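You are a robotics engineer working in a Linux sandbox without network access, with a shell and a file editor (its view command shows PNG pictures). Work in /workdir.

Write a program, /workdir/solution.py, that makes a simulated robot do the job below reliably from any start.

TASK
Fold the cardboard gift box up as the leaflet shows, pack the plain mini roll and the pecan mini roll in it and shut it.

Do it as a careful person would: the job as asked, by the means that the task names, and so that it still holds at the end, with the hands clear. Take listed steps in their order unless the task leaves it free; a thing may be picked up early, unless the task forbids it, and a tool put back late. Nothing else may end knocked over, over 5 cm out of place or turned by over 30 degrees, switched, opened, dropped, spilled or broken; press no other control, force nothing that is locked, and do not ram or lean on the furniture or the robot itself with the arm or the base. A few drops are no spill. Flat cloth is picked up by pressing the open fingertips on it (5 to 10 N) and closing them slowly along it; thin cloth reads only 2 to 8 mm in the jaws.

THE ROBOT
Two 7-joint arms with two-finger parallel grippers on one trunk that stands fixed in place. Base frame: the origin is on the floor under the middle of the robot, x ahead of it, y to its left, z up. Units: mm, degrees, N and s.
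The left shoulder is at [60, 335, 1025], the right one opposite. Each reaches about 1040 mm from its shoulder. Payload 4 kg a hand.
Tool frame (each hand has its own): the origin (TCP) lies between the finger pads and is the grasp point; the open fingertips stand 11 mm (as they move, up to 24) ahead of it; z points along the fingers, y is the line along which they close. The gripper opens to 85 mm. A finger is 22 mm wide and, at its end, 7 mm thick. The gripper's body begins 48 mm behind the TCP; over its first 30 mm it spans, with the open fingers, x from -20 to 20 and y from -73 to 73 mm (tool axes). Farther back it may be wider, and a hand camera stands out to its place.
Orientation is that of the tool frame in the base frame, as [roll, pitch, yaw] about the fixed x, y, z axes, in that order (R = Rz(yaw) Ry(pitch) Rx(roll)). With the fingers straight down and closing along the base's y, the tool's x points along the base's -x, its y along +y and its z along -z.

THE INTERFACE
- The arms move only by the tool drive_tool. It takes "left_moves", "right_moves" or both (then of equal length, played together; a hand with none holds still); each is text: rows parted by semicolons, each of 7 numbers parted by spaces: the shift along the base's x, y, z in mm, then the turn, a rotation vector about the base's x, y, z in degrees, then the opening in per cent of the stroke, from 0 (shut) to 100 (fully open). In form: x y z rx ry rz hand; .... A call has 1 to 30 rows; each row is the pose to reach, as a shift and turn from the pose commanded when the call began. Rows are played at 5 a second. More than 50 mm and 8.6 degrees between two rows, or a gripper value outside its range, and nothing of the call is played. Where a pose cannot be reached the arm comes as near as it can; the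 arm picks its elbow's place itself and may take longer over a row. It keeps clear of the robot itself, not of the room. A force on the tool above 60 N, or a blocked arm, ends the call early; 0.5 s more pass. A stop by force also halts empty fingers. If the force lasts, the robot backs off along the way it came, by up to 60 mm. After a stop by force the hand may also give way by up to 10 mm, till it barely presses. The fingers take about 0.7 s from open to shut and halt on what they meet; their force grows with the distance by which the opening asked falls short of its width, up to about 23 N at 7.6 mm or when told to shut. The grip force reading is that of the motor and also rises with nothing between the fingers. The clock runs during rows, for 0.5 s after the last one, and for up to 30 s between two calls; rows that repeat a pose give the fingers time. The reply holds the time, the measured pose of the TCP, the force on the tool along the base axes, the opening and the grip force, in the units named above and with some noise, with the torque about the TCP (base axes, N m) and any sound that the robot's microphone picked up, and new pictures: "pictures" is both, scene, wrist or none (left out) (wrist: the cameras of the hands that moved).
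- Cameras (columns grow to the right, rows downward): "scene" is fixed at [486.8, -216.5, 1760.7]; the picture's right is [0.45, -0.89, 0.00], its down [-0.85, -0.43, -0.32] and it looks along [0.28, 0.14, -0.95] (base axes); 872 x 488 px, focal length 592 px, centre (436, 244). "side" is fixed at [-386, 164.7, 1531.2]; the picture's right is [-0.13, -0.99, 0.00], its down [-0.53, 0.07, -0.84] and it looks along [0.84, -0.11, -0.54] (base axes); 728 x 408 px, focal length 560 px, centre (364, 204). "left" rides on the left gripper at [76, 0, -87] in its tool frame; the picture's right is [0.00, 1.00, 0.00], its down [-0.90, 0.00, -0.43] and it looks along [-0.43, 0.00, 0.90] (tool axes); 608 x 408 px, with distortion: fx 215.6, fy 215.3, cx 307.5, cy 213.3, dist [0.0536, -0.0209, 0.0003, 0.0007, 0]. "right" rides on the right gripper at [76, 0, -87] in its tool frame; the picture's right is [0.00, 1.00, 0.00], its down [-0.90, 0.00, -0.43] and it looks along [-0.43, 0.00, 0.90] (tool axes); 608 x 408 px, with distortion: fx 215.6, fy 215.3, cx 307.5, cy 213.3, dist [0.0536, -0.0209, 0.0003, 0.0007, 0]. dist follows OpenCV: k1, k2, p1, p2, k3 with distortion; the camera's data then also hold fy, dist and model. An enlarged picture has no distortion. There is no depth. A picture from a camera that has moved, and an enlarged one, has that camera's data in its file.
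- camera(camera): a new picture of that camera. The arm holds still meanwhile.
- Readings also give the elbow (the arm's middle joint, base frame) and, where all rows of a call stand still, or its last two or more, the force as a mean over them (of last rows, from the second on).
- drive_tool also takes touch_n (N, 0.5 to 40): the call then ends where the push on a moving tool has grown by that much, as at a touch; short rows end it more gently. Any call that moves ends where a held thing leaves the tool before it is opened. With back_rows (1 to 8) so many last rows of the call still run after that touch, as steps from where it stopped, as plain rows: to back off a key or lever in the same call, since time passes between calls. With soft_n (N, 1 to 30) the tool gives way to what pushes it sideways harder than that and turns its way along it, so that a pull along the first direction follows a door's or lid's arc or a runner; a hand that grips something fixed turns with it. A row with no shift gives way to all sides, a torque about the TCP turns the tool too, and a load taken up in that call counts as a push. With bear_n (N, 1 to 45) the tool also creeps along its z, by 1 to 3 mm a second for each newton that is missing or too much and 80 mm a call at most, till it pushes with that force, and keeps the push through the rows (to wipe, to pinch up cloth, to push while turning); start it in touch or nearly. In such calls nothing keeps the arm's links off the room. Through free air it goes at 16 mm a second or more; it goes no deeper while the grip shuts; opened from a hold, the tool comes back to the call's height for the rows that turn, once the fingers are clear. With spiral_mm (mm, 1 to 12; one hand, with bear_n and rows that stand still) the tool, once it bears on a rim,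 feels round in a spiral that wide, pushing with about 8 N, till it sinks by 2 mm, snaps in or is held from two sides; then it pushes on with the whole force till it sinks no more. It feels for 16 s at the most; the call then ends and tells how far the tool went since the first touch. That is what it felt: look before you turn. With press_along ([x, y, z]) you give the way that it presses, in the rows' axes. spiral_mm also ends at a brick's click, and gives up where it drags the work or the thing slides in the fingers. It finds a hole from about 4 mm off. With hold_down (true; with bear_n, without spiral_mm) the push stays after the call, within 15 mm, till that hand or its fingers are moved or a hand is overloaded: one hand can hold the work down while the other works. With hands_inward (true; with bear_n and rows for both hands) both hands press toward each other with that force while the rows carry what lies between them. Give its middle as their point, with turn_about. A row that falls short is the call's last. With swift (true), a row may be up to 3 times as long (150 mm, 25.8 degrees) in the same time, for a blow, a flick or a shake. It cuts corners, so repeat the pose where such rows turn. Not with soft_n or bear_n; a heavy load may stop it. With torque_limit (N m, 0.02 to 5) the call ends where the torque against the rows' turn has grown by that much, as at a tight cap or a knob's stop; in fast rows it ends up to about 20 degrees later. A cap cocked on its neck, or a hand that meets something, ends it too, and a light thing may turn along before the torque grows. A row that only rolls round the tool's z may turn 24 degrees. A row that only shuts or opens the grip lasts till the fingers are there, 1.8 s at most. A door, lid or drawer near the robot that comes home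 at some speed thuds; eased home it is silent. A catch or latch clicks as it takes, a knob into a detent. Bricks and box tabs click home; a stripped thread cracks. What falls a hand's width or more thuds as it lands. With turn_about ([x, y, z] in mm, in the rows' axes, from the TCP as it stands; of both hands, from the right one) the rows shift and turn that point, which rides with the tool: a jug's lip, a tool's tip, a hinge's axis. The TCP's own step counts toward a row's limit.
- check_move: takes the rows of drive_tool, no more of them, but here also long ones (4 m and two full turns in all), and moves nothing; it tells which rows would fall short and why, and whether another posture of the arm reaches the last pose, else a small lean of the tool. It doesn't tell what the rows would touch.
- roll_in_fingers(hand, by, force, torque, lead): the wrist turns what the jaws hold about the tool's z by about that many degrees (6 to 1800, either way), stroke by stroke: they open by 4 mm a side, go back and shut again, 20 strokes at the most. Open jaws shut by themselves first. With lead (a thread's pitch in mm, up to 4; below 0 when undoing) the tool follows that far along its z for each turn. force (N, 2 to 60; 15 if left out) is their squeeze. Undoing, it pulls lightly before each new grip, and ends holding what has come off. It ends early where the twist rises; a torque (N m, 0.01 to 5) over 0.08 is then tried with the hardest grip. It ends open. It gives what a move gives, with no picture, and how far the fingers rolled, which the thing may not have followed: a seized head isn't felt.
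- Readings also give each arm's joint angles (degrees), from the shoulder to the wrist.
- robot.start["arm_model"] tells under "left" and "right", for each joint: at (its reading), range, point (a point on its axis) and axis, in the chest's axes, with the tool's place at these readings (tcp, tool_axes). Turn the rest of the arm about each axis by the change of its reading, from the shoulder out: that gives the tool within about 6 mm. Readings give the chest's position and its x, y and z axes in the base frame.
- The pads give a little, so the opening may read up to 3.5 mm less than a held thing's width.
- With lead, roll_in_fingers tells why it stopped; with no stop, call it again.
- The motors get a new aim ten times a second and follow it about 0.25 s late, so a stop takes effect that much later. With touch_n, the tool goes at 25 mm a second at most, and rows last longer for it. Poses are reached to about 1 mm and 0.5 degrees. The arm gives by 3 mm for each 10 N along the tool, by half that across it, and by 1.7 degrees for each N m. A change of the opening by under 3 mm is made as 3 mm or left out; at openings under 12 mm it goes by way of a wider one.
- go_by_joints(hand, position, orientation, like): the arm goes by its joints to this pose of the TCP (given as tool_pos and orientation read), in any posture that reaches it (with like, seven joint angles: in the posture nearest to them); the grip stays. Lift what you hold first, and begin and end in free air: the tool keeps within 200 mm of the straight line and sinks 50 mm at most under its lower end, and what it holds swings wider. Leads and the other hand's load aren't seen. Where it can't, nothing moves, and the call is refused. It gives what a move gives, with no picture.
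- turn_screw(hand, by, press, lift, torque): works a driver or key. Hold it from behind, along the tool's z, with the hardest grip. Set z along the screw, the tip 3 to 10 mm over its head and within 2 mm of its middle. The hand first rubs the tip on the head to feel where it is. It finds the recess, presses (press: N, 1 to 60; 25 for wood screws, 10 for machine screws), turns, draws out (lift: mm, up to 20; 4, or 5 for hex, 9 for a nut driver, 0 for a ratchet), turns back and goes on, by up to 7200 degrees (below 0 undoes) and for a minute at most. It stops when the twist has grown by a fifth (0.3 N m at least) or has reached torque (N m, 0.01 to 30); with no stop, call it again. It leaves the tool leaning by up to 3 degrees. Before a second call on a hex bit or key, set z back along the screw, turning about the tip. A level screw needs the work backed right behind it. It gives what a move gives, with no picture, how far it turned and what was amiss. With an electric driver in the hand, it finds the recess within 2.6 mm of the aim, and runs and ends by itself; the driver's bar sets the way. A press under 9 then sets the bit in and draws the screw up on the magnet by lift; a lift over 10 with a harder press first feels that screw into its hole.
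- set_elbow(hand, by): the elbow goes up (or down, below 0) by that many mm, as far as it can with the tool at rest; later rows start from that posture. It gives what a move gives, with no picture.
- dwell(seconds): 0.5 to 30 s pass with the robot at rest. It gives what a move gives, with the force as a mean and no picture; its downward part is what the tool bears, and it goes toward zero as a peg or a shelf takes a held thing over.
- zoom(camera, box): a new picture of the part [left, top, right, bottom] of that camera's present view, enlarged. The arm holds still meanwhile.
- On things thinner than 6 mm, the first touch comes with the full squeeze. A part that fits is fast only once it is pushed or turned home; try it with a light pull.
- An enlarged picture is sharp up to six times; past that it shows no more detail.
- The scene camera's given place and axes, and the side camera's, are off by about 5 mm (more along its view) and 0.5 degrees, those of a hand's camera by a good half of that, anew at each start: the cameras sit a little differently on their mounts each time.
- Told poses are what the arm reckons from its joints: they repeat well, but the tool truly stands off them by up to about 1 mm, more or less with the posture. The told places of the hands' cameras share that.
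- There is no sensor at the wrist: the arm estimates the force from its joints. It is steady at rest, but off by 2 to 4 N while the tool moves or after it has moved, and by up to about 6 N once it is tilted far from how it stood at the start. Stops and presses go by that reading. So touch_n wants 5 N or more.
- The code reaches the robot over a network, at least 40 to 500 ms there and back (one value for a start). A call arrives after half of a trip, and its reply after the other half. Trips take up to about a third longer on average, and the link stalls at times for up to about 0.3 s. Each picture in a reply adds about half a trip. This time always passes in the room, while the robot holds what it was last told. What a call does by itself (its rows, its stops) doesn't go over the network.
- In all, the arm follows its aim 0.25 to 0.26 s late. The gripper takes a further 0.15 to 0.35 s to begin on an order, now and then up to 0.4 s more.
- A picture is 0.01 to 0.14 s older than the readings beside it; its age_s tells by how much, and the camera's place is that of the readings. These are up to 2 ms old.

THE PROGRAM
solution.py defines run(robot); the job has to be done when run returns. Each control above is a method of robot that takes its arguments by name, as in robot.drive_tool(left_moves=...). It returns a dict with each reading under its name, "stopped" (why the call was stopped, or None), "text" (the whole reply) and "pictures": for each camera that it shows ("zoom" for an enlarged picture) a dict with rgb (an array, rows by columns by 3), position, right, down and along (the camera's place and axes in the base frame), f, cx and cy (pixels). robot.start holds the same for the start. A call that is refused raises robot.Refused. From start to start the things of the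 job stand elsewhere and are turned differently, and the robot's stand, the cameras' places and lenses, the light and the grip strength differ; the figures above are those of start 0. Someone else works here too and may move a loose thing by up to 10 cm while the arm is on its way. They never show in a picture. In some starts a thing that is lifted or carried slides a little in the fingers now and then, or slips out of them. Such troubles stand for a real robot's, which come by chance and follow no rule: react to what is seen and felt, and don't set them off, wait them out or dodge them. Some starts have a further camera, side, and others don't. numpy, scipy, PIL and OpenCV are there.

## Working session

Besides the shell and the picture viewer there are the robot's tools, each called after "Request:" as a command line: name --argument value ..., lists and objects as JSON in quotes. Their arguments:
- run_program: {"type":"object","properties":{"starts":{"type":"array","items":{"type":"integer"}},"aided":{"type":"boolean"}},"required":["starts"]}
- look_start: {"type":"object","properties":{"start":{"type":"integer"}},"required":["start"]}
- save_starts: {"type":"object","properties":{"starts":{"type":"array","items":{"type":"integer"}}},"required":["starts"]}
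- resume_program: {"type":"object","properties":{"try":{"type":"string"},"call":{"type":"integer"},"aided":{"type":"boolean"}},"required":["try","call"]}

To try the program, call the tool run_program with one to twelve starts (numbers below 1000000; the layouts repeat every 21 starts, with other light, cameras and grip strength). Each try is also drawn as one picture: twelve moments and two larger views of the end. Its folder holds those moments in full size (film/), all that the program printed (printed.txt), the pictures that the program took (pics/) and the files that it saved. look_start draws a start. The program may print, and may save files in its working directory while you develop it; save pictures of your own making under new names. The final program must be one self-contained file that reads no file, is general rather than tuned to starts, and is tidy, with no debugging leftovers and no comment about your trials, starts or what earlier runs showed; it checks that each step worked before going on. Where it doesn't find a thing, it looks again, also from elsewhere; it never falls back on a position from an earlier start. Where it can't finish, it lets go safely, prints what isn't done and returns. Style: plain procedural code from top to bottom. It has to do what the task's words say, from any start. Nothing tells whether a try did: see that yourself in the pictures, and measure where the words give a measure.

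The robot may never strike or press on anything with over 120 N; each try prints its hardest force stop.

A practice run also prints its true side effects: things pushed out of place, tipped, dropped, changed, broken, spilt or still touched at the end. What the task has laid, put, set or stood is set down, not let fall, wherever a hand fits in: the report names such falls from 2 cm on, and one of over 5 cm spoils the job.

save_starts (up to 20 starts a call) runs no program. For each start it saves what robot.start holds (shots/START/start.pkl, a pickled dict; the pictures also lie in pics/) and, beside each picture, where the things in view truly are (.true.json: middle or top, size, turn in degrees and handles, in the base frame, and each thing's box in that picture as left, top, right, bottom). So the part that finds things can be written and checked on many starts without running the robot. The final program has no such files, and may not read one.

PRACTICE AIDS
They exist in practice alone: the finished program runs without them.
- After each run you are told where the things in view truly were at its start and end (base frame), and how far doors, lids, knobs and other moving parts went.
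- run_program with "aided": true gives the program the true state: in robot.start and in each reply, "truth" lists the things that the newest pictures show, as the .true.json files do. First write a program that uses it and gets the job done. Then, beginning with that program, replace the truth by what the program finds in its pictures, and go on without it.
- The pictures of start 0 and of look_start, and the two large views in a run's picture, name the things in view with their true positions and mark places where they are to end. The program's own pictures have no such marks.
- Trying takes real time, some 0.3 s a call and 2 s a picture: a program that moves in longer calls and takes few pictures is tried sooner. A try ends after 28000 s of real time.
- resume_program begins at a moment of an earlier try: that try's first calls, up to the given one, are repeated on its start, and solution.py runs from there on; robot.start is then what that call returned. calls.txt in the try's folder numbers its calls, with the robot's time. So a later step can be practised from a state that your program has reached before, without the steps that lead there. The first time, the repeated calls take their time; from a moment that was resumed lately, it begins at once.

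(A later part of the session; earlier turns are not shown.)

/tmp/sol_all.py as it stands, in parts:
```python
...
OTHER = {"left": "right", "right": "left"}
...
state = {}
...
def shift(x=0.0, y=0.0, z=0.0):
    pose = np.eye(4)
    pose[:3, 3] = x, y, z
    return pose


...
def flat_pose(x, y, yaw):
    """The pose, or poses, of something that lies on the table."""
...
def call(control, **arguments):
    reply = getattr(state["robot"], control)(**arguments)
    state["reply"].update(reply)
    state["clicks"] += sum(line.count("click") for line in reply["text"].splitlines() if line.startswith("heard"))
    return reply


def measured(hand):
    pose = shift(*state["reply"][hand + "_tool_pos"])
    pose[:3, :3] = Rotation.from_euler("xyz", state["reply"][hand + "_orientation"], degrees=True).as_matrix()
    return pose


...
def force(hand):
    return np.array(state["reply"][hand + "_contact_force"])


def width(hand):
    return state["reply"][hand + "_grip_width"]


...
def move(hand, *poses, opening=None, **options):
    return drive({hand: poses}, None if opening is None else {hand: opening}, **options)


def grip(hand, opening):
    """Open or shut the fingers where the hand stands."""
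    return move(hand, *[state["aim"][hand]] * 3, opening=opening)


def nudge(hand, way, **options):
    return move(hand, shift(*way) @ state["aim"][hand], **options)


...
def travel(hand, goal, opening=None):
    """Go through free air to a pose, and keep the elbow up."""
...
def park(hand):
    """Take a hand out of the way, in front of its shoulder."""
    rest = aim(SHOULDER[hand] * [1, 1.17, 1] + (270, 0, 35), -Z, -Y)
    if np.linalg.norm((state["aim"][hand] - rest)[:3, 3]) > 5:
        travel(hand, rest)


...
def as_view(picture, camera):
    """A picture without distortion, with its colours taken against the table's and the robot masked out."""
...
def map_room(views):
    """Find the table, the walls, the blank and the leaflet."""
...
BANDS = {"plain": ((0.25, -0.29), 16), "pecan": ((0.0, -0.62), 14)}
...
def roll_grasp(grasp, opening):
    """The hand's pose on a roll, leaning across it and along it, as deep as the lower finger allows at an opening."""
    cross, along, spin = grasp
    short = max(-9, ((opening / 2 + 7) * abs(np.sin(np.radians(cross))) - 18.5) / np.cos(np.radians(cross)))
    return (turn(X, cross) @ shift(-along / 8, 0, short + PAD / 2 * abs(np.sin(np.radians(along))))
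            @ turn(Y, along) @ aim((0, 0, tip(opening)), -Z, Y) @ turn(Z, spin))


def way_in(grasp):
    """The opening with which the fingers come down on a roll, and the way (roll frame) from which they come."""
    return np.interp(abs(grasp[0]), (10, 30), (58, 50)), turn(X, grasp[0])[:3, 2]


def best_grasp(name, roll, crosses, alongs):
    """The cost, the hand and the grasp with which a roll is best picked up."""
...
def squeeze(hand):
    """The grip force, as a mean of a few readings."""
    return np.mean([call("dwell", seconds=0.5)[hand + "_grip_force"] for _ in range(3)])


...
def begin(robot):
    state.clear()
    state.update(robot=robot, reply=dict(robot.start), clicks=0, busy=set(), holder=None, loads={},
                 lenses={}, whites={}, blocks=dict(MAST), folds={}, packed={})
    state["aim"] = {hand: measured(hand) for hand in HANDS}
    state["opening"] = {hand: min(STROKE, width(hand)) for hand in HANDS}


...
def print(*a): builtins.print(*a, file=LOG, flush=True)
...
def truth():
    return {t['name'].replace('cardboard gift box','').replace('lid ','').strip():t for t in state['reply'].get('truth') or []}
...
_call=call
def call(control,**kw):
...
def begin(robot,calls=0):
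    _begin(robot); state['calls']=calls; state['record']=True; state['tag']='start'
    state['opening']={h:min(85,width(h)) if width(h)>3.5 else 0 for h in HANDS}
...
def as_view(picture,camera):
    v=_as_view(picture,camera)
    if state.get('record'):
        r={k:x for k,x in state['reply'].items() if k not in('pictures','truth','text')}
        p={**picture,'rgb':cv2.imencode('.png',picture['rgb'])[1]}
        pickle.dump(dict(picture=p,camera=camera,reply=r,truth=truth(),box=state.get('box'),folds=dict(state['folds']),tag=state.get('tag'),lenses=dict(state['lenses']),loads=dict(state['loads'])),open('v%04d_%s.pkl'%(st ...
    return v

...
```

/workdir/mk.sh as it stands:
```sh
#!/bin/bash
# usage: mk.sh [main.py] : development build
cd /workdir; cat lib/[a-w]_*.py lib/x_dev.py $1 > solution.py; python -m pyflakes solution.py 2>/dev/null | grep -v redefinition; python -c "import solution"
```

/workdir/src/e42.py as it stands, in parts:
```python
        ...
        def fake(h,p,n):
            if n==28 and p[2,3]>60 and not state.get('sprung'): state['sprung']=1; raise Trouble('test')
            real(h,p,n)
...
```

```bash
cd /workdir && for d in runs/088_*; do if grep -q carry $d/log.txt; then echo "## $d"; grep -v STOP $d/log.txt | cut -c1-330; ls $d | grep -v pkl | tr '\n' ' '; fi; done; echo; grep -il broken runs/08*/*.txt runs/08*/*.json 2>/dev/null
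```

```text
## runs/088_start17
plain left 0.0 (np.int64(0), -45, 180)
  carry 7:36.7/2.5 2.7 2.3 [0.0, 0.0, -5.0] t25 | 0:38.1/1.9 1.8 1.8 [0.0, 0.0, 0.0] t0 | 7:38.1/1.8 1.7 1.6 [0.0, 0.0, -5.0] t23 | 0:36.7/2.4 2.0 2.2 [0.0, -1.0, -1.0] t0 | 7:38.1/1.6 2.0 1.8 [-0.0, 0.0, -7.0] t29 | 0:38.3/1.2 1.1 1.3 [0.0, 0.0, 0.0] t0
   39 38.1/1.1 39.2/1.3 38.1/1.5 38.3/1.8 38.3/1.4
   38.2 37.3/1.8 37.5/2.1 37.5/1.9 37.5/1.9 37.5/1.6
   37.4 38.1/1.5! 37.5/0.3! 37.5/0.7 35.9/1.9 37.3/1.2
   36.6 36.7/1.4 35.9/1.3 35.6/1.4 35.6/1.8 36.7/1.0
   35.8 35.1/2.2 35.6/1.9 35.6/1.0 35.9/0.5 34.8/1.4
pecan right 0.0 (np.int64(25), -30, 0)
  carry 7:38.3/1.2 0.7 0.0 [-12.0, -3.0, -42.0] t0 | 0:38.3/1.2 0.9 1.1 [-0.0, 1.0, -5.0] t5 | 7:38.9/0.4 0.2 0.1 [1.0, -1.0, -42.0] t1 | 0:38.9/0.4 0.1 0.1 [0.0, 0.0, -42.0] t1 | 7:38.9/0.7 0.1 0.0 [1.0, -1.0, -42.0] t1 | 0:38.9/0.7 0.1 0.1 [0.0, 0.0, -42.0] t1
   39 38.9/1.0 39.2/0.6 39.2/0.2 39.2/0.5 38.9/0.1
   38.2 38.1/0.9 38.3/0.7 38.9/0.6 38.9/0.9 38.9/0.2
   37.4 35.9/1.2 35.9/1.2 35.9/1.0 38.1/0.8 35.9/1.9
   36.6 35.9/1.8 37.3/0.5! 37.3/0.2 37.3/0.5 36.5/0.5
   35.8 35.6/0.9 35.9/0.8 35.9/0.4 36.5/0.6 36.5/0.3
calls.txt film film.png log.txt pics printed.txt solution.py ## runs/088_start30
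plain right 0.0 (np.int64(0), 15, 0)
  carry 7:38.9/1.2 0.5 0.1 [4.0, -0.0, -42.0] t0 | 0:38.9/1.4 1.5 0.0 [8.0, 3.0, -42.0] t0 | 7:38.9/1.0 1.5 0.1 [4.0, 1.0, -42.0] t0 | 0:38.9/1.2 0.5 0.0 [2.0, 1.0, -42.0] t0 | 7:38.9/1.0 1.0 1.1 [2.0, 1.0, -9.0] t15 | 0:38.9/1.4 1.1 0.1 [8.0, -1.0, -42.0] t0
   39 38.4/1.5 39.6/1.0 37.9/1.6 39.1/0.7 39.6/1.4
   38.2 39.6/0.0 38.4/0.3 38.4/0.1 38.4/0.0 38.4/0.1
   37.4 37.9/0.2 37.9/1.0 37.9/0.8 37.2/0.7 37.6/0.4
   36.6 37.2/0.9 35.2/1.8 35.5/1.2 36.8/1.0 36.8/0.5
   35.8 36.4/1.0 35.2/1.1 36.0/0.2 36.0/0.5 36.4/0.9
pecan right 0.0 (np.int64(0), 0, 0)
  carry 7:38.9/1.0 0.9 0.5 [6.0, -1.0, -42.0] t5 | 0:36.8/2.4 2.6 2.6 [0.0, 1.0, -2.0] t1 | 7:37.2/1.9 1.4 1.8 [0.0, 1.0, -2.0] t1 | 0:38.9/0.8 1.3 0.0 [4.0, 0.0, -43.0] t5 | 7:38.4/1.1 1.4 1.1 [1.0, 2.0, -9.0] t11 | 0:38.9/1.0 0.5 0.1 [1.0, -1.0, -42.0] t5
   39 37.9/1.3 39.1/0.7 39.1/1.3 39.6/1.2 38.4/1.8
   38.2 38.9/1.7 36.0/3.3 37.9/1.4 38.4/0.9 38.9/1.4
   37.4 37.9/1.3 37.6/2.4 37.9/0.2 37.2/0.2 37.2/0.8
   36.6 36.4/0.8 36.8/1.0 36.8/0.6 37.2/0.7 35.5/1.6
   35.8 35.5/1.6 35.2/1.8 34.8/1.4 36.0/1.4 36.0/1.0
calls.txt film film.png log.txt pics printed.txt solution.py ## runs/088_start32
plain right 0.0 (np.int64(0), 0, 0)
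  carry 7:38.9/1.2 1.1 0.7 [0.0, 0.0, -7.0] t10 | 0:38.1/0.3 0.0 0.1 [0.0, -1.0, -42.0] t0 | 7:38.5/0.4 0.4 0.1 [0.0, -0.0, -42.0] t0 | 0:38.5/0.3 0.2 0.0 [0.0, -1.0, -42.0] t0 | 7:38.5/0.6 0.4 0.1 [0.0, -1.0, -42.0] t0 | 0:38.5/0.2 0.0 0.0 [1.0, 0.0, -42.0] t0
   39 39.2/0.1 39.2/0.1 39.2/0.0 39.2/0.1 39.2/0.0
   38.2 38.5/0.3 38.5/0.3 38.5/0.2 38.5/0.1 38.9/0.3
   37.4 38.1/0.6 38.1/1.2! 35.9/1.3 36.3/1.4 37.4/0.7
   36.6 36.6/0.7 36.6/1.3 37.4/0.6 37.4/0.9! 37.4/1.5
   35.8 35.9/1.7! 36.3/1.2 34.8/3.1 35.9/1.0 36.3/1.1
pecan right 0.0 (np.int64(0), 0, 180)
  carry 7:38.9/0.9 0.9 0.8 [-0.0, 1.0, -7.0] t11 | 0:37.4/2.3 2.2 2.2 [-1.0, -0.0, -1.0] t0 | 7:37.4/1.7 1.7 1.7 [0.0, 0.0, -2.0] t1 | 0:38.9/1.1 1.3 0.8 [0.0, -0.0, -9.0] t10 | 7:35.9/2.7 2.7 2.3 [0.0, 0.0, 0.0] t0 | 0:38.5/1.3 0.9 1.0 [0.0, 0.0, -7.0] t8
   39 39.2/1.3 39.2/0.0 39.6/1.4 39.6/0.6 38.1/1.9
   38.2 36.6/2.0 35.9/3.0 38.5/1.0 38.9/0.6 36.6/1.8
   37.4 38.1/1.1! 36.3/2.7 38.1/1.9 38.1/0.0 38.1/0.4
   36.6 34.0/2.7 37.4/0.9! 35.5/2.1 36.6/0.3 36.6/1.2
   35.8 35.9/0.8 36.3/0.3 36.3/0.8 35.9/1.5! 36.3/1.3
calls.txt film film.png log.txt pics printed.txt solution.py ## runs/088_start51
plain right 0.0 (np.int64(0), 15, 0)
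  lost [ 614. -687.  767.] 0
  carry 7:38.7/0.9 0.9 0.1 [93.0, -1.0, -42.0] t0
pecan right 0.0 (np.int64(0), 0, 0)
  lost [ 429. -559.  759.] 0
  carry 7:38.7/1.3 1.3 1.0 [-0.0, 0.0, -10.0] t11 | 0:38.1/1.7 1.7 1.4 [-0.0, 0.0, -5.0] t2 | 7:38.5/1.3 1.0 1.0 [-1.0, 1.0, -8.0] t10 | 0:38.7/0.8 0.8 0.0 [95.0, -7.0, -50.0] t0
calls.txt film film.png log.txt pics printed.txt solution.py ## runs/088_start59
plain left 0.0 (np.int64(0), -45, 180)
  lost [831. -62. 767.] 0
  carry 7:38.8/1.1 0.9 0.1 [-15.0, -6.0, -42.0] t0
pecan right 0.0 (np.int64(25), -30, 0)
  lost [ 905. -203.  767.] 0
  carry 7:38.8/1.0 1.4 0.0 [-16.0, -12.0, -42.0] t0
calls.txt film film.png log.txt pics printed.txt solution.py 
```

```bash
cd /workdir && sed -n 1,400p runs/089_start32/calls.txt | cut -c1-170 | sed -n '128,175p'; cat runs/089_start32/printed.txt | head
```

```text
128 149.7 s drive_tool
129 151.3 s drive_tool
130 153.1 s drive_tool
131 154.3 s drive_tool
132 155.4 s dwell
133 156.7 s drive_tool
134 157.5 s drive_tool
135 158.8 s drive_tool
136 159.9 s dwell
137 161.4 s drive_tool
138 162.2 s drive_tool
139 163.5 s drive_tool
140 164.6 s dwell
141 166.5 s drive_tool
142 167.3 s drive_tool
143 168.6 s drive_tool
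144 169.7 s dwell
145 171.0 s drive_tool
146 171.7 s drive_tool
147 173.0 s drive_tool
148 174.1 s dwell
149 175.1 s drive_tool
150 175.9 s drive_tool
151 177.2 s drive_tool
152 178.3 s dwell
153 180.0 s drive_tool
154 180.8 s drive_tool
155 182.1 s drive_tool
156 183.2 s dwell
157 184.5 s drive_tool
158 185.3 s drive_tool
159 186.7 s drive_tool
160 187.8 s dwell
161 189.2 s drive_tool
162 190.1 s drive_tool
163 191.4 s drive_tool
164 192.5 s dwell
165 193.7 s drive_tool
166 194.5 s drive_tool
167 195.8 s drive_tool
168 196.9 s dwell
169 198.2 s drive_tool
170 199.0 s drive_tool
171 200.3 s drive_tool
172 201.4 s dwell
173 202.9 s drive_tool
174 203.7 s drive_tool
175 205.0 s drive_tool
```

```bash
cd /workdir && python - <<'E'
L=[l.split() for l in open('runs/089_start32/calls.txt')]
L=[(int(a[0]),float(a[1]),a[3]) for a in L if a[0].isdigit()]
d=[(n,round(t-L[k-1][1],1),c) for k,(n,t,c) in enumerate(L) if k]
idx=[k for k,x in enumerate(d) if x[2]=='dwell']
for k in idx: print(d[k-1][1],d[k][1],d[k+1][1],d[k+2][1] if k+2<len(d) else '',end=' | ')
E
head -20 runs/089_start32/calls.txt; ls runs/089_start32/
```

```text
1.2 1.1 1.3 0.8 | 1.2 1.1 1.5 0.8 | 1.2 1.1 1.2 0.8 | 1.1 1.1 1.3 0.8 | 1.2 1.1 1.0 0.8 | 1.2 1.1 1.2 0.8 | 1.2 1.1 1.3 0.8 | 1.2 1.1 1.0 0.8 | 1.2 1.2 1.1 0.9 | 1.2 1.1 1.3 0.8 | 1.2 1.1 1.5 1.0 | 1.1 1.2 1.2 0.8 | 1.2 1.1 1.3 0.8 | 1.2 1.1 1.5 0.8 | 1.0 1.1 1.2 0.8 | 1.3 1.1 1.3 0.8 | 1.4 1.1 1.5 0.8 | 1.3 1.1 1.2 0.9 | 1.3 1.1 1.4 0.8 | 1.3 1.1 1.0 0.8 | 1.3 1.1 1.2 0.8 | 1.3 1.1 1.3 0.8 | 1.3 1.1 1.0 0.8 | 1.3 1.1 1.3 0.8 | 1.3 1.1 1.3 0.8 | 1.3 1.1 1.0 0.8 | 1.3 1.1 1.2 0.8 | 1.3 1.1 1.3 0.8 | 1.3 1.1 1.0 0.9 | 1.4 1.1 1.2 0.8 | 1.2 1.1 1.3 0.8 | 1.3 1.1 1.5 0.8 | 1.3 1.1 1.9 0.8 | 1.3 1.1 1.3 0.7 | 1.3 1.1 1.0 0.8 | 1.3 1.1 1.7 0.8 | 1.3 1.1 1.3 0.8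 | 1.4 1.1 1.4 0.9 | 1.3 1.1 1.2 0.8 | 1.3 1.1 1.3 0.8 | 1.3 1.1 1.5 0.8 | 1.3 1.2 1.1 0.9 | 1.3 1.1 1.3 0.8 | 1.3 1.1 1.0 0.8 | 1.3 1.1 1.2 0.8 | 1.2 1.1 1.3 0.8 | 1.2 1.1 1.0 0.8 | 1.0 1.1 1.3 0.8 | 1.2 1.1 1.3 0.8 | 1.2 1.1 1.0 0.8 | 1.2 1.1 1.2 0.8 | 1.2 1.1 1.3 0.8 | 1.2 1.2 1.0 0.8 | 1.2 1.1 1.2 0.8 | 1.0 1.1 1.3 0.8 | 1.2 1.1 1.5 0.8 | 1.2 1.1 1.3 0.8 | 1.2 1.1 1.3 0.8 | 1.2 1.1 1.5 0.8 | 1.2 1.1 1.2 0.8 | 0.2 1.1 0.9 1.7 | 1 4.0 s drive_tool
2 6.8 s drive_tool
3 8.2 s drive_tool
4 10.8 s drive_tool
5 13.4 s drive_tool
6 14.8 s drive_tool
7 14.9 s camera
8 17.6 s drive_tool
9 18.8 s drive_tool
10 19.9 s dwell
11 21.2 s drive_tool
12 22.0 s drive_tool
13 23.2 s drive_tool
14 24.3 s dwell
15 25.8 s drive_tool
16 26.6 s drive_tool
17 27.8 s drive_tool
18 28.9 s dwell
19 30.1 s drive_tool
20 30.9 s drive_tool
calls.txt
film
film.png
log.txt
pics
printed.txt
solution.py
v0000_left.pkl
v0000_right.pkl
v0000_scene.pkl
v0000_side.pkl
```

```bash
cd /workdir && cat > src/e44.py <<'E'


def troll(n,h='scene'):
    call('camera',camera=h); t=truth().get(n+' mini roll')
    return shift(z=t['centre'][2]-740)@flat_pose(*t['centre'][:2],t['yaw'])
def rows(h,*rs):
    t0=state['reply']['time']
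    r=_call('drive_tool',pictures='none',**{h+'_moves':';'.join('0 0 %.2f 0 0 0 %.2f'%(z,w/.85) for z,w in rs)}); state['opening'][h]=rs[-1][1]
    state['aim'][h]=measured(h) if r['stopped'] else shift(z=rs[-1][0])@state['aim'][h]
    return '%.1f/%.1f%s(%.1f)'%(width(h),r[h+'_grip_force'],'!'*bool(r['stopped']),r['time']-t0)
def run(robot):
    begin(robot); map_room([as_view(p,c) for c,p in robot.start['pictures'].items()]); state['record']=False
    park('left'); park('right'); odd=np.linalg.norm(np.array(truth()['']['centre'][:2])-(453,-201))<5
    for n in BANDS:
        R=troll(n); cost,h,g=best_grasp(n,R,[0],range(-45,46,15)); wide,way=way_in(g); park(OTHER[h])
        travel(h,shift(z=70)@R@roll_grasp(g,wide),wide)
        if n=='plain' and odd:
            for s in (-1,1):
                out=[]
                for d in (.4,.8,1.2,1.6,2,2.4,2.8):
                    rows(h,(0,55)); a=rows(h,(0,40))[:4]; out.append('%.1f: %s %s %s'%(s*d,a,rows(h,(0,40+s*d)),rows(h,(0,40+s*d))[:4]))
                print('air',' | '.join(out))
        if n=='plain' and not odd:
            print('air still',*[(rows(h,(0,46)),rows(h,(0,38.3),(0,38.3),(0,38.3)))[1][:4] for k in range(12)])
            for d in (.6,1,1.4,1.8): print('air trick',d,*[(rows(h,(4,46)),rows(h,(-2,36.5),(-4,36.5+d)))[1] for k in range(4)])
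        grip(h,wide); G=R@roll_grasp(g,38); move(h,shift(z=4)@G,step=12)
        a,d={'plain':(36.7,.8),'pecan':(36.7,1.3)}[n]; out=[]
        for k in range(14):
            move(h,shift(z=4)@G,opening=46); out.append(rows(h,(-2,a),(-4,a+d))+'>'+rows(h,(0,a+d))[:8]); grip(h,46)
        print(n,odd,*out)
        grip(h,50); nudge(h,60*Z); park(h)
E
./mk.sh src/e44.py; grep -n "LAY" fake.py | head -3; python - <<'E'
import re
s=open('/workdir/fake.py').read()
print(re.search(r'LAY\s*=.*?\n\n',s,re.S)[0][:1200])
E
```

```text
28:LAY={0:(560.8,26.2,11.6),1:(534,-49,59.2),2:(637,271,52.1),3:(614,179,-163.4),4:(583,-18,-170.3),5:(642,236,158.4),6:(546,-10,-107.1),7:(532,-80,37.2),8:(606,230,-175.5),9:(453,-201,-27.8),10:(529,321,42.2),11:(402,-216,151.4),12:(559,88,93),13:(612,59,28.8),14:(439,-251,37.6),15:(645,218,-157),16:(577.8,218.5,-132.1),17:(582,95,68.8),18:(488,153,57.6),19:(697,270,47.4),20:(571,162,12.1)}
66:        r.box=G['flat_pose'](*LAY[n]); r.leaflet=G['flat_pose'](*S['leaflet']); r.table=np.c_[cv2.boxPoints(cv2.minAreaRect(G['MAP'][S['inside']>0][:,:2].astype(np.float32))),[740]*4]
LAY={0:(560.8,26.2,11.6),1:(534,-49,59.2),2:(637,271,52.1),3:(614,179,-163.4),4:(583,-18,-170.3),5:(642,236,158.4),6:(546,-10,-107.1),7:(532,-80,37.2),8:(606,230,-175.5),9:(453,-201,-27.8),10:(529,321,42.2),11:(402,-216,151.4),12:(559,88,93),13:(612,59,28.8),14:(439,-251,37.6),15:(645,218,-157),16:(577.8,218.5,-132.1),17:(582,95,68.8),18:(488,153,57.6),19:(697,270,47.4),20:(571,162,12.1)}
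```

Request:
run_program --starts '[30,32]' --aided true

```text
start 30: the program ran to its end; ended at 259 s after 191 calls; force stops 0; side effects: gx plain broken; picture: runs/090_start30/film.png
truly, at the start (base frame, mm): cardboard gift box middle [453.0, -201.0, 741.0], turned -28.0 degrees; plain mini roll middle [692.0, -737.0, 767.0], turned 148.0 degrees; cardboard gift box inside top [453.0, -199.0, 743.0], turned -28.0 degrees; pecan mini roll middle [557.0, -652.0, 767.0], turned 148.0 degrees; cardboard gift box back wall middle [493.0, -124.0, 741.0], turned to -0.0 degrees (shut 90.0, open 0.0); cardboard gift box lid middle [531.0, -53.0, 741.0], turned to -0.0 degrees (shut 90.0, open 0.0); cardboard gift box right lid wing middle [618.0, -95.0, 741.0], turned to 0.0 degrees (shut 90.0, open 0.0); cardboard gift box right back ear middle [588.0, -175.0, 741.0], turned to 0.0 degrees (shut 90.0, open 0.0); cardboard gift box lid flap middle [566.0, 15.0, 741.0], turned to 0.0 degrees (shut 90.0, open 0.0); cardboard gift box left lid wing middle [446.0, -5.0, 741.0], turned to 0.0 degrees (shut 90.0, open 0.0); cardboard gift box left back ear middle [397.0, -74.0, 741.0], turned to 0.0 degrees (shut 90.0, open 0.0); cardboard gift box right side middle [549.0, -251.0, 741.0], turned to 0.0 degrees (shut 90.0, open 0.0); cardboard gift box left side middle [356.0, -150.0, 741.0], turned to 0.0 degrees (shut 90.0, open 0.0); cardboard gift box front wall middle [412.0, -277.0, 741.0], turned to -0.0 degrees (shut 90.0, open 0.0); cardboard gift box right front ear middle [508.0, -328.0, 741.0], turned to -0.0 degrees (shut 90.0, open 0.0); cardboard gift box wall top middle [399.0, -302.0, 741.0], turned to -0.0 degrees (shut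 90.0, open 0.0)
truly, at the end (base frame, mm): cardboard gift box middle [453.0, -201.0, 741.0], turned -28.0 degrees; plain mini roll middle [691.0, -739.0, 767.0], turned 148.0 degrees; cardboard gift box inside top [453.0, -199.0, 743.0], turned -28.0 degrees; pecan mini roll middle [558.0, -652.0, 767.0], turned 148.0 degrees; cardboard gift box inner wall middle [387.0, -326.0, 741.0], turned to -0.0 degrees (shut 90.0, open 0.0); cardboard gift box wall top middle [399.0, -302.0, 741.0], turned to -0.0 degrees (shut 90.0, open 0.0); cardboard gift box front wall middle [412.0, -277.0, 741.0], turned to -0.0 degrees (shut 90.0, open 0.0); cardboard gift box left front ear middle [316.0, -227.0, 741.0], turned to -0.0 degrees (shut 90.0, open 0.0); cardboard gift box right front ear middle [508.0, -328.0, 741.0], turned to -0.0 degrees (shut 90.0, open 0.0); cardboard gift box left side middle [356.0, -150.0, 741.0], turned to 0.0 degrees (shut 90.0, open 0.0); cardboard gift box right side middle [549.0, -251.0, 741.0], turned to 0.0 degrees (shut 90.0, open 0.0); cardboard gift box back wall middle [493.0, -124.0, 741.0], turned to -0.0 degrees (shut 90.0, open 0.0)
truly, parts that move: cardboard gift box back wall turns from 90 (shut) to 0 (open) degrees: -0 at the start, -0 to -0 on the way, -0 at the end; cardboard gift box lid turns from 90 (shut) to 0 (open) degrees: -0 at the start, -0 to -0 on the way, -0 at the end; cardboard gift box right lid wing turns from 90 (shut) to 0 (open) degrees: 0 at the start, 0 to 0 on the way, 0 at the end; cardboard gift box right back ear turns from 90 (shut) to 0 (open) degrees: 0 at the start, 0 to 0 on the way, 0 at the end; cardboard gift box lid flap turns from 90 (shut) to 0 (open) degrees: 0 at the start, 0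 to 0 on the way, 0 at the end; cardboard gift box left lid wing turns from 90 (shut) to 0 (open) degrees: 0 at the start, 0 to 0 on the way, 0 at the end; cardboard gift box left back ear turns from 90 (shut) to 0 (open) degrees: 0 at the start, 0 to 0 on the way, 0 at the end; cardboard gift box right side turns from 90 (shut) to 0 (open) degrees: 0 at the start, 0 to 0 on the way, 0 at the end

start 32: the program ran to its end; ended at 261 s after 193 calls; force stops 0; side effects: none; picture: runs/090_start32/film.png
truly, at the start (base frame, mm): cardboard gift box middle [401.0, -216.0, 741.0], turned 151.0 degrees; plain mini roll middle [403.0, -618.0, 767.0], turned -6.0 degrees; cardboard gift box inside top [401.0, -218.0, 743.0], turned 151.0 degrees; pecan mini roll middle [562.0, -635.0, 767.0], turned -6.0 degrees; narrow serving board middle [482.0, -626.0, 744.0], turned -96.0 degrees; cardboard gift box right front ear middle [348.0, -88.0, 741.0], turned to -0.0 degrees (shut 90.0, open 0.0); cardboard gift box inner wall middle [469.0, -92.0, 741.0], turned to -0.0 degrees (shut 90.0, open 0.0); cardboard gift box wall top middle [456.0, -116.0, 741.0], turned to -0.0 degrees (shut 90.0, open 0.0); cardboard gift box front wall middle [443.0, -141.0, 741.0], turned to -0.0 degrees (shut 90.0, open 0.0); cardboard gift box left lid wing middle [406.0, -412.0, 741.0], turned to 0.0 degrees (shut 90.0, open 0.0); cardboard gift box right side middle [306.0, -164.0, 741.0], turned to 0.0 degrees (shut 90.0, open 0.0); cardboard gift box left back ear middle [456.0, -344.0, 741.0], turned to 0.0 degrees (shut 90.0, open 0.0); cardboard gift box lid flap middle [285.0, -430.0, 741.0], turned to 0.0 degrees (shut 90.0, open 0.0); cardboard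 gift box left front ear middle [539.0, -191.0, 741.0], turned to -0.0 degrees (shut 90.0, open 0.0); cardboard gift box lid middle [321.0, -363.0, 741.0], turned to -0.0 degrees (shut 90.0, open 0.0); cardboard gift box right back ear middle [265.0, -240.0, 741.0], turned to 0.0 degrees (shut 90.0, open 0.0)
truly, at the end (base frame, mm): cardboard gift box middle [401.0, -216.0, 741.0], turned 151.0 degrees; plain mini roll middle [401.0, -618.0, 767.0], turned -6.0 degrees; cardboard gift box inside top [401.0, -218.0, 743.0], turned 151.0 degrees; pecan mini roll middle [564.0, -635.0, 767.0], turned -6.0 degrees; cardboard gift box lid middle [321.0, -363.0, 741.0], turned to -0.0 degrees (shut 90.0, open 0.0); cardboard gift box lid flap middle [285.0, -430.0, 741.0], turned to 0.0 degrees (shut 90.0, open 0.0); cardboard gift box left lid wing middle [406.0, -412.0, 741.0], turned to 0.0 degrees (shut 90.0, open 0.0); cardboard gift box back wall middle [360.0, -292.0, 741.0], turned to -0.0 degrees (shut 90.0, open 0.0); cardboard gift box right lid wing middle [234.0, -319.0, 741.0], turned to 0.0 degrees (shut 90.0, open 0.0); cardboard gift box left back ear middle [456.0, -344.0, 741.0], turned to 0.0 degrees (shut 90.0, open 0.0); cardboard gift box right back ear middle [265.0, -240.0, 741.0], turned to 0.0 degrees (shut 90.0, open 0.0); cardboard gift box left side middle [497.0, -268.0, 741.0], turned to 0.0 degrees (shut 90.0, open 0.0); cardboard gift box right side middle [306.0, -164.0, 741.0], turned to 0.0 degrees (shut 90.0, open 0.0); cardboard gift box front wall middle [443.0, -141.0, 741.0], turned to -0.0 degrees (shut 90.0, open 0.0); narrow serving board middle [482.0, -626.0, 744.0], turned -96.0 degrees; cardboard gift box left front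 ear middle [539.0, -191.0, 741.0], turned to -0.0 degrees (shut 90.0, open 0.0)
truly, parts that move: cardboard gift box right front ear turns from 90 (shut) to 0 (open) degrees: -0 at the start, -0 to -0 on the way, -0 at the end; cardboard gift box inner wall turns from 90 (shut) to 0 (open) degrees: -0 at the start, -0 to -0 on the way, -0 at the end; cardboard gift box wall top turns from 90 (shut) to 0 (open) degrees: -0 at the start, -0 to -0 on the way, -0 at the end; cardboard gift box front wall turns from 90 (shut) to 0 (open) degrees: -0 at the start, -0 to -0 on the way, -0 at the end; cardboard gift box left lid wing turns from 90 (shut) to 0 (open) degrees: 0 at the start, 0 to 0 on the way, 0 at the end; cardboard gift box right side turns from 90 (shut) to 0 (open) degrees: 0 at the start, 0 to 0 on the way, 0 at the end; cardboard gift box left back ear turns from 90 (shut) to 0 (open) degrees: 0 at the start, 0 to 0 on the way, 0 at the end; cardboard gift box lid flap turns from 90 (shut) to 0 (open) degrees: 0 at the start, 0 to 0 on the way, 0 at the end
```

```bash
cd /workdir; cat runs/090_start30/log.txt runs/090_start32/log.txt
```

```text
air -0.4: 40.0 40.0/0.1(1.0) 40.0 | -0.8: 40.0 40.0/0.0(0.9) 40.0 | -1.2: 40.0 40.0/0.1(0.9) 40.0 | -1.6: 40.0 40.0/0.1(0.9) 40.0 | -2.0: 40.0 37.2/0.0(1.4) 37.2 | -2.4: 40.0 37.2/0.0(1.4) 37.2 | -2.8: 40.0 37.2/0.0(1.4) 37.2
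air 0.4: 40.0 40.0/0.0(0.9) 40.0 | 0.8: 40.0 40.0/0.1(0.9) 40.0 | 1.2: 40.0 40.0/0.1(1.0) 40.0 | 1.6: 40.0 40.0/0.1(0.9) 40.0 | 2.0: 40.0 43.2/0.2(1.5) 43.2 | 2.4: 40.4 43.2/0.1(1.4) 43.2 | 2.8: 40.4 43.2/0.2(1.4) 43.2
plain True 37.9/2.5(1.7)>37.9/2.1 30.4/10.0(1.8)>37.6/0.0 37.6/1.3(1.7)>37.6/0.5 37.6/0.0(1.6)>37.6/0.5 37.6/0.0(1.6)>37.6/0.2 37.6/0.1(1.6)>37.6/0.0 37.6/0.1(1.6)>37.6/0.0 37.6/0.1(1.6)>37.6/0.0 37.6/0.1(1.6)>37.6/0.1 37.9/0.1(1.6)>37.9/0.0 37.9/0.0(1.6)>37.9/0.2 37.9/0.4(1.6)>37.9/0.1 37.2/0.9(1.1)>37.2/0.3 37.2/0.6(1.6)>37.2/0.0
pecan True 38.4/1.2(1.7)>38.9/1.0 37.6/0.0(1.9)>37.9/0.6 37.9/0.7(1.6)>37.9/0.5 38.4/0.2(1.6)>38.4/0.3 38.4/0.7(1.6)>38.4/0.2 38.4/0.5(1.6)>38.4/0.7 38.4/0.2(1.6)>38.4/0.3 38.4/0.5(1.6)>38.9/0.4 38.9/0.8(1.6)>38.9/0.4 37.9/0.4(1.6)>37.9/0.2 37.9/0.8(1.6)>37.9/0.4 37.9/0.5(1.6)>37.9/0.2 37.9/0.6(1.6)>37.9/0.2 38.4/0.0(1.6)>38.4/0.2
air still 38.5 38.5 38.5 38.5 38.5 38.5 38.5 38.5 38.5 38.5 38.5 38.5
air trick 0.6 37.4/0.0(1.5) 37.4/0.1(1.5) 37.4/0.1(1.5) 37.4/0.0(1.5)
air trick 1 37.4/0.0(1.5) 37.4/0.0(1.5) 37.4/0.0(1.5) 37.4/0.1(1.5)
air trick 1.4 38.1/0.1(1.5) 38.1/0.1(1.5) 38.1/0.2(1.5) 38.1/0.0(1.5)
air trick 1.8 38.1/0.0(1.5) 38.1/0.0(1.5) 38.1/0.1(1.5) 38.1/0.0(1.5)
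plain False 38.1/1.6(1.5)>38.1/1.9 38.5/1.8(1.5)>38.5/2.3 38.1/2.2(1.0)>38.1/1.4 38.5/1.7(1.5)>38.5/1.8 38.1/2.3(1.0)>38.1/1.9 38.5/1.8(1.5)>38.5/2.0 38.1/2.4(1.0)>38.1/2.3 38.5/1.9(1.5)>38.5/1.9 38.1/2.7(1.0)>38.1/1.9 38.5/1.4(1.5)>38.5/2.0 38.1/2.1(1.0)>38.1/1.6 38.5/1.3(1.6)>38.5/1.3 37.7/1.7(1.5)>38.1/1.4 38.5/1.3(1.5)>38.5/1.4
pecan False 38.5/0.9(1.5)>38.9/1.3 38.5/1.4(2.4)>38.5/1.7 38.5/1.0(1.6)>38.9/0.8 38.1/0.2(1.6)>38.5/0.3 38.9/0.9(1.5)>38.9/0.5 38.1/0.9(1.6)>38.5/1.1 38.5/1.2(1.5)>38.9/1.5 41.1/0.1(1.5)>38.9/1.2 36.6/18.9(1.7)>38.9/1.0 38.5/1.0(2.5)>38.5/1.2 38.9/1.3(1.5)>38.9/0.1 38.1/0.7(1.5)>38.1/0.7 38.1/1.1(1.5)>38.5/1.0 38.5/0.1(1.5)>38.5/0.1
```

```bash
cd /workdir && grep -il "wedge" src/*.py runs/*/log.txt runs/*/printed.txt 2>/dev/null | head; ls src | tr '\n' ' '; ls runs | tail -50 | tr '\n' ' '
```

```text
src/e37.py
runs/080_start17/log.txt
e1.py e10.py e11.py e12.py e13.py e14.py e15.py e16.py e17.py e18.py e19.py e2.py e20.py e21.py e22.py e23.py e24.py e25.py e26.py e27.py e28.py e29.py e3.py e30.py e31.py e32.py e33.py e34.py e35.py e36.py e37.py e38.py e39.py e4.py e40.py e41.py e42.py e43.py e44.py e5.py e6.py e7.py e8.py e9.py xfold.py xkin.py xlib.py 068_start17 069_start17 070_start11 071_start11 071_start32 072_start17 072_start38 072_start59 073_start17 074_start17 075_start17 076_start17 077_start17 078_start17 079_start17 080_start17 081_start17 082_start17 082_start59 083_start11 083_start12 083_start3 084_start3 085_start3 086_start22 086_start24 086_start27 086_start30 086_start33 086_start35 087_start22 087_start27 087_start30 087_start35 088_start17 088_start22 088_start24 088_start25 088_start27 088_start28 088_start30 088_start32 088_start35 088_start40 088_start51 088_start59 089_start30 089_start32 090_start30 090_start32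 
```

```bash
cd /workdir && cat src/e37.py; cut -c1-220 runs/080_start17/log.txt | head -60; echo; cat src/e38.py | head -50; cut -c1-220 runs/081_start17/log.txt | head -50
```

```text
def run(robot):
    begin(robot); h='left'; g=measured(h); ax=flat_pose(0,0,-60)[:3,0]
    def watch(tag,r,t):
        out=[(round(r['time']-t,1),width(h),squeezed(h))]
        for i in range(2):
            r=call('dwell',seconds=.5); out.append((round(r['time']-t,1),width(h),squeezed(h)))
        print('  ',tag,out)
    # wedge on with the jaws already set
    move(h,shift(z=22)@g,opening=50); grip(h,37); t=state['reply']['time']; f=force(h)
    watch('wedge',move(h,g,step=2),t); print(force(h)-f)
    t=state['reply']['time']; watch('lift',move(h,shift(z=15)@g,step=4),t); call('camera',camera=h); print(truth()['plain mini roll']['centre']); move(h,g,step=4)
    for seq in ((34,37.2),(34,34,37.2),(33,36.2),(33,33,36.2)):
        grip(h,46); move(h,shift(z=7*len(seq))@g); t=state['reply']['time']
        watch(seq,move(h,*[shift(z=7*k)@g for k in range(len(seq))][::-1],opening=list(seq)),t)
   wedge [(3.0, 37.5, 3.2), (4.2, 37.5, 2.4), (5.4, 37.5, 2.3)]
[ 1.8 -0.2  5.3]
   lift [(1.6, 37.3, 1.2), (2.8, 37.3, 1.5), (4.0, 37.3, 1.4)]
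[845.0, -70.0, 778.0]
   (34, 37.2) [(1.8, 37.3, 6.8), (3.0, 37.5, 1.1), (4.2, 37.5, 1.0)]
   (34, 34, 37.2) [(2.1, 38.9, 0.5), (3.3, 36.7, 1.6), (4.5, 36.7, 2.8)]
   (33, 36.2) [(1.7, 45.9, 0.0), (2.9, 38.3, 0.0), (4.2, 36.7, 0.6)]
   (33, 33, 36.2) [(1.8, 36.5, 0.8), (3.1, 36.5, 1.0), (4.3, 36.5, 0.8)]

def run(robot):
    begin(robot); h='left'; g=measured(h)
    def roll():
        call('camera',camera=h); t=truth().get('plain mini roll'); print('     ',t)
    roll()
    for kw in (dict(by=-6,force=3,lead=-1),dict(by=-6,force=3)):
        t=state['reply']['time']
        try: r=call('roll_in_fingers',hand=h,**kw)
        except robot.Refused as e: print('refused',e); continue
        print(kw,r['time']-t,width(h),squeezed(h),(measured(h)-g)[:3,3],turn_between(g,measured(h))); print([l for l in r['text'].split('\n') if not re.match('left_|right_|chest',l)])
        roll(); state['aim'][h]=measured(h); move(h,g,opening=46)
      {'name': 'plain mini roll', 'centre': [844.0, -72.0, 767.0], 'size': [125.0, 42.0, 38.0], 'yaw': -60.0, 'tilt': 0, 'foot_top_z': [748.0, 786.0]}
{'by': -6, 'force': 3, 'lead': -1} 6.0 24.3 0.6 [-0.1 -0.1  0.6] [-1.9  2.1  5.4]
['time: 35.9', 'fingers rolled: -6.0', 'strokes: 1']
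      {'name': 'plain mini roll', 'centre': [842.0, -74.0, 766.0], 'size': [125.0, 42.0, 38.0], 'yaw': -54.0, 'tilt': 8, 'foot_top_z': [744.0, 788.0]}
{'by': -6, 'force': 3} 5.399999999999999 24.3 0.1 [0.1 0.2 0.2] [-2.7  2.1  4.9]
['time: 43.0', 'fingers rolled: -6.0', 'strokes: 1']
      {'name': 'plain mini roll', 'centre': [842.0, -73.0, 766.0], 'size': [125.0, 42.0, 38.0], 'yaw': -55.0, 'tilt': 9, 'foot_top_z': [744.0, 788.0]}
```

```bash
cd /workdir && cat > src/e45.py <<'E'


def troll(n,h='scene'):
    call('camera',camera=h); t=truth().get(n+' mini roll')
    return shift(z=t['centre'][2]-740)@flat_pose(*t['centre'][:2],t['yaw'])
def rows(h,*rs):
    t0=state['reply']['time']
    r=_call('drive_tool',pictures='none',**{h+'_moves':';'.join('0 0 %.2f 0 0 0 %.2f'%(z,w/.85) for z,w in rs)}); state['opening'][h]=rs[-1][1]
    state['aim'][h]=measured(h) if r['stopped'] else shift(z=rs[-1][0])@state['aim'][h]
    return '%.1f/%.1f%s'%(width(h),r[h+'_grip_force'],'!'*bool(r['stopped']))+('(%.1f)'%(r['time']-t0))*(len(rs)<3)
def run(robot):
    begin(robot); map_room([as_view(p,c) for c,p in robot.start['pictures'].items()]); state['record']=False
    park('left'); park('right')
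    for n in BANDS:
        R=troll(n); cost,h,g=best_grasp(n,R,[0],range(-45,46,15)); wide,way=way_in(g); park(OTHER[h])
        travel(h,shift(z=70)@R@roll_grasp(g,wide),wide); G=R@roll_grasp(g,38); out=[]
        for k in range(12):
            if n=='plain':
                move(h,shift(z=24)@G@shift(y=(0,1,-1)[k%3]),opening=46); rows(h,(0,37)); f=force(h)
                a=rows(h,*[(-z,37) for z in range(3,28,3)]); a+=' F%.0f'%(force(h)-f)[2]
                b=rows(h,*[(z,37) for z in (4,8,12,16)]); b+='/%.1f'%squeeze(h)
                if k%4==0: b+=' z%d'%(troll(n,h)[2,3]-767-13)
                nudge(h,-13*Z,step=4); grip(h,46); out.append(a+' '+b+' |')
            else:
                move(h,shift(z=2*(k%2))@G,opening=48); a=rows(h,(0,40.1))[:8]
                a+=' '+rows(h,(-2*(k%2),38.05)); b=rows(h,*[(z,38.05) for z in (4,8,12)]); b+='/%.1f'%squeeze(h)
                if k%4==0: b+=' z%d'%(troll(n,h)[2,3]-767-12)
                nudge(h,-12*Z,step=4); grip(h,48); out.append(a+' '+b+' |')
        print(n,*out)
        grip(h,50); nudge(h,60*Z); park(h)
E
./mk.sh src/e45.py
```

```text
(no output)
```

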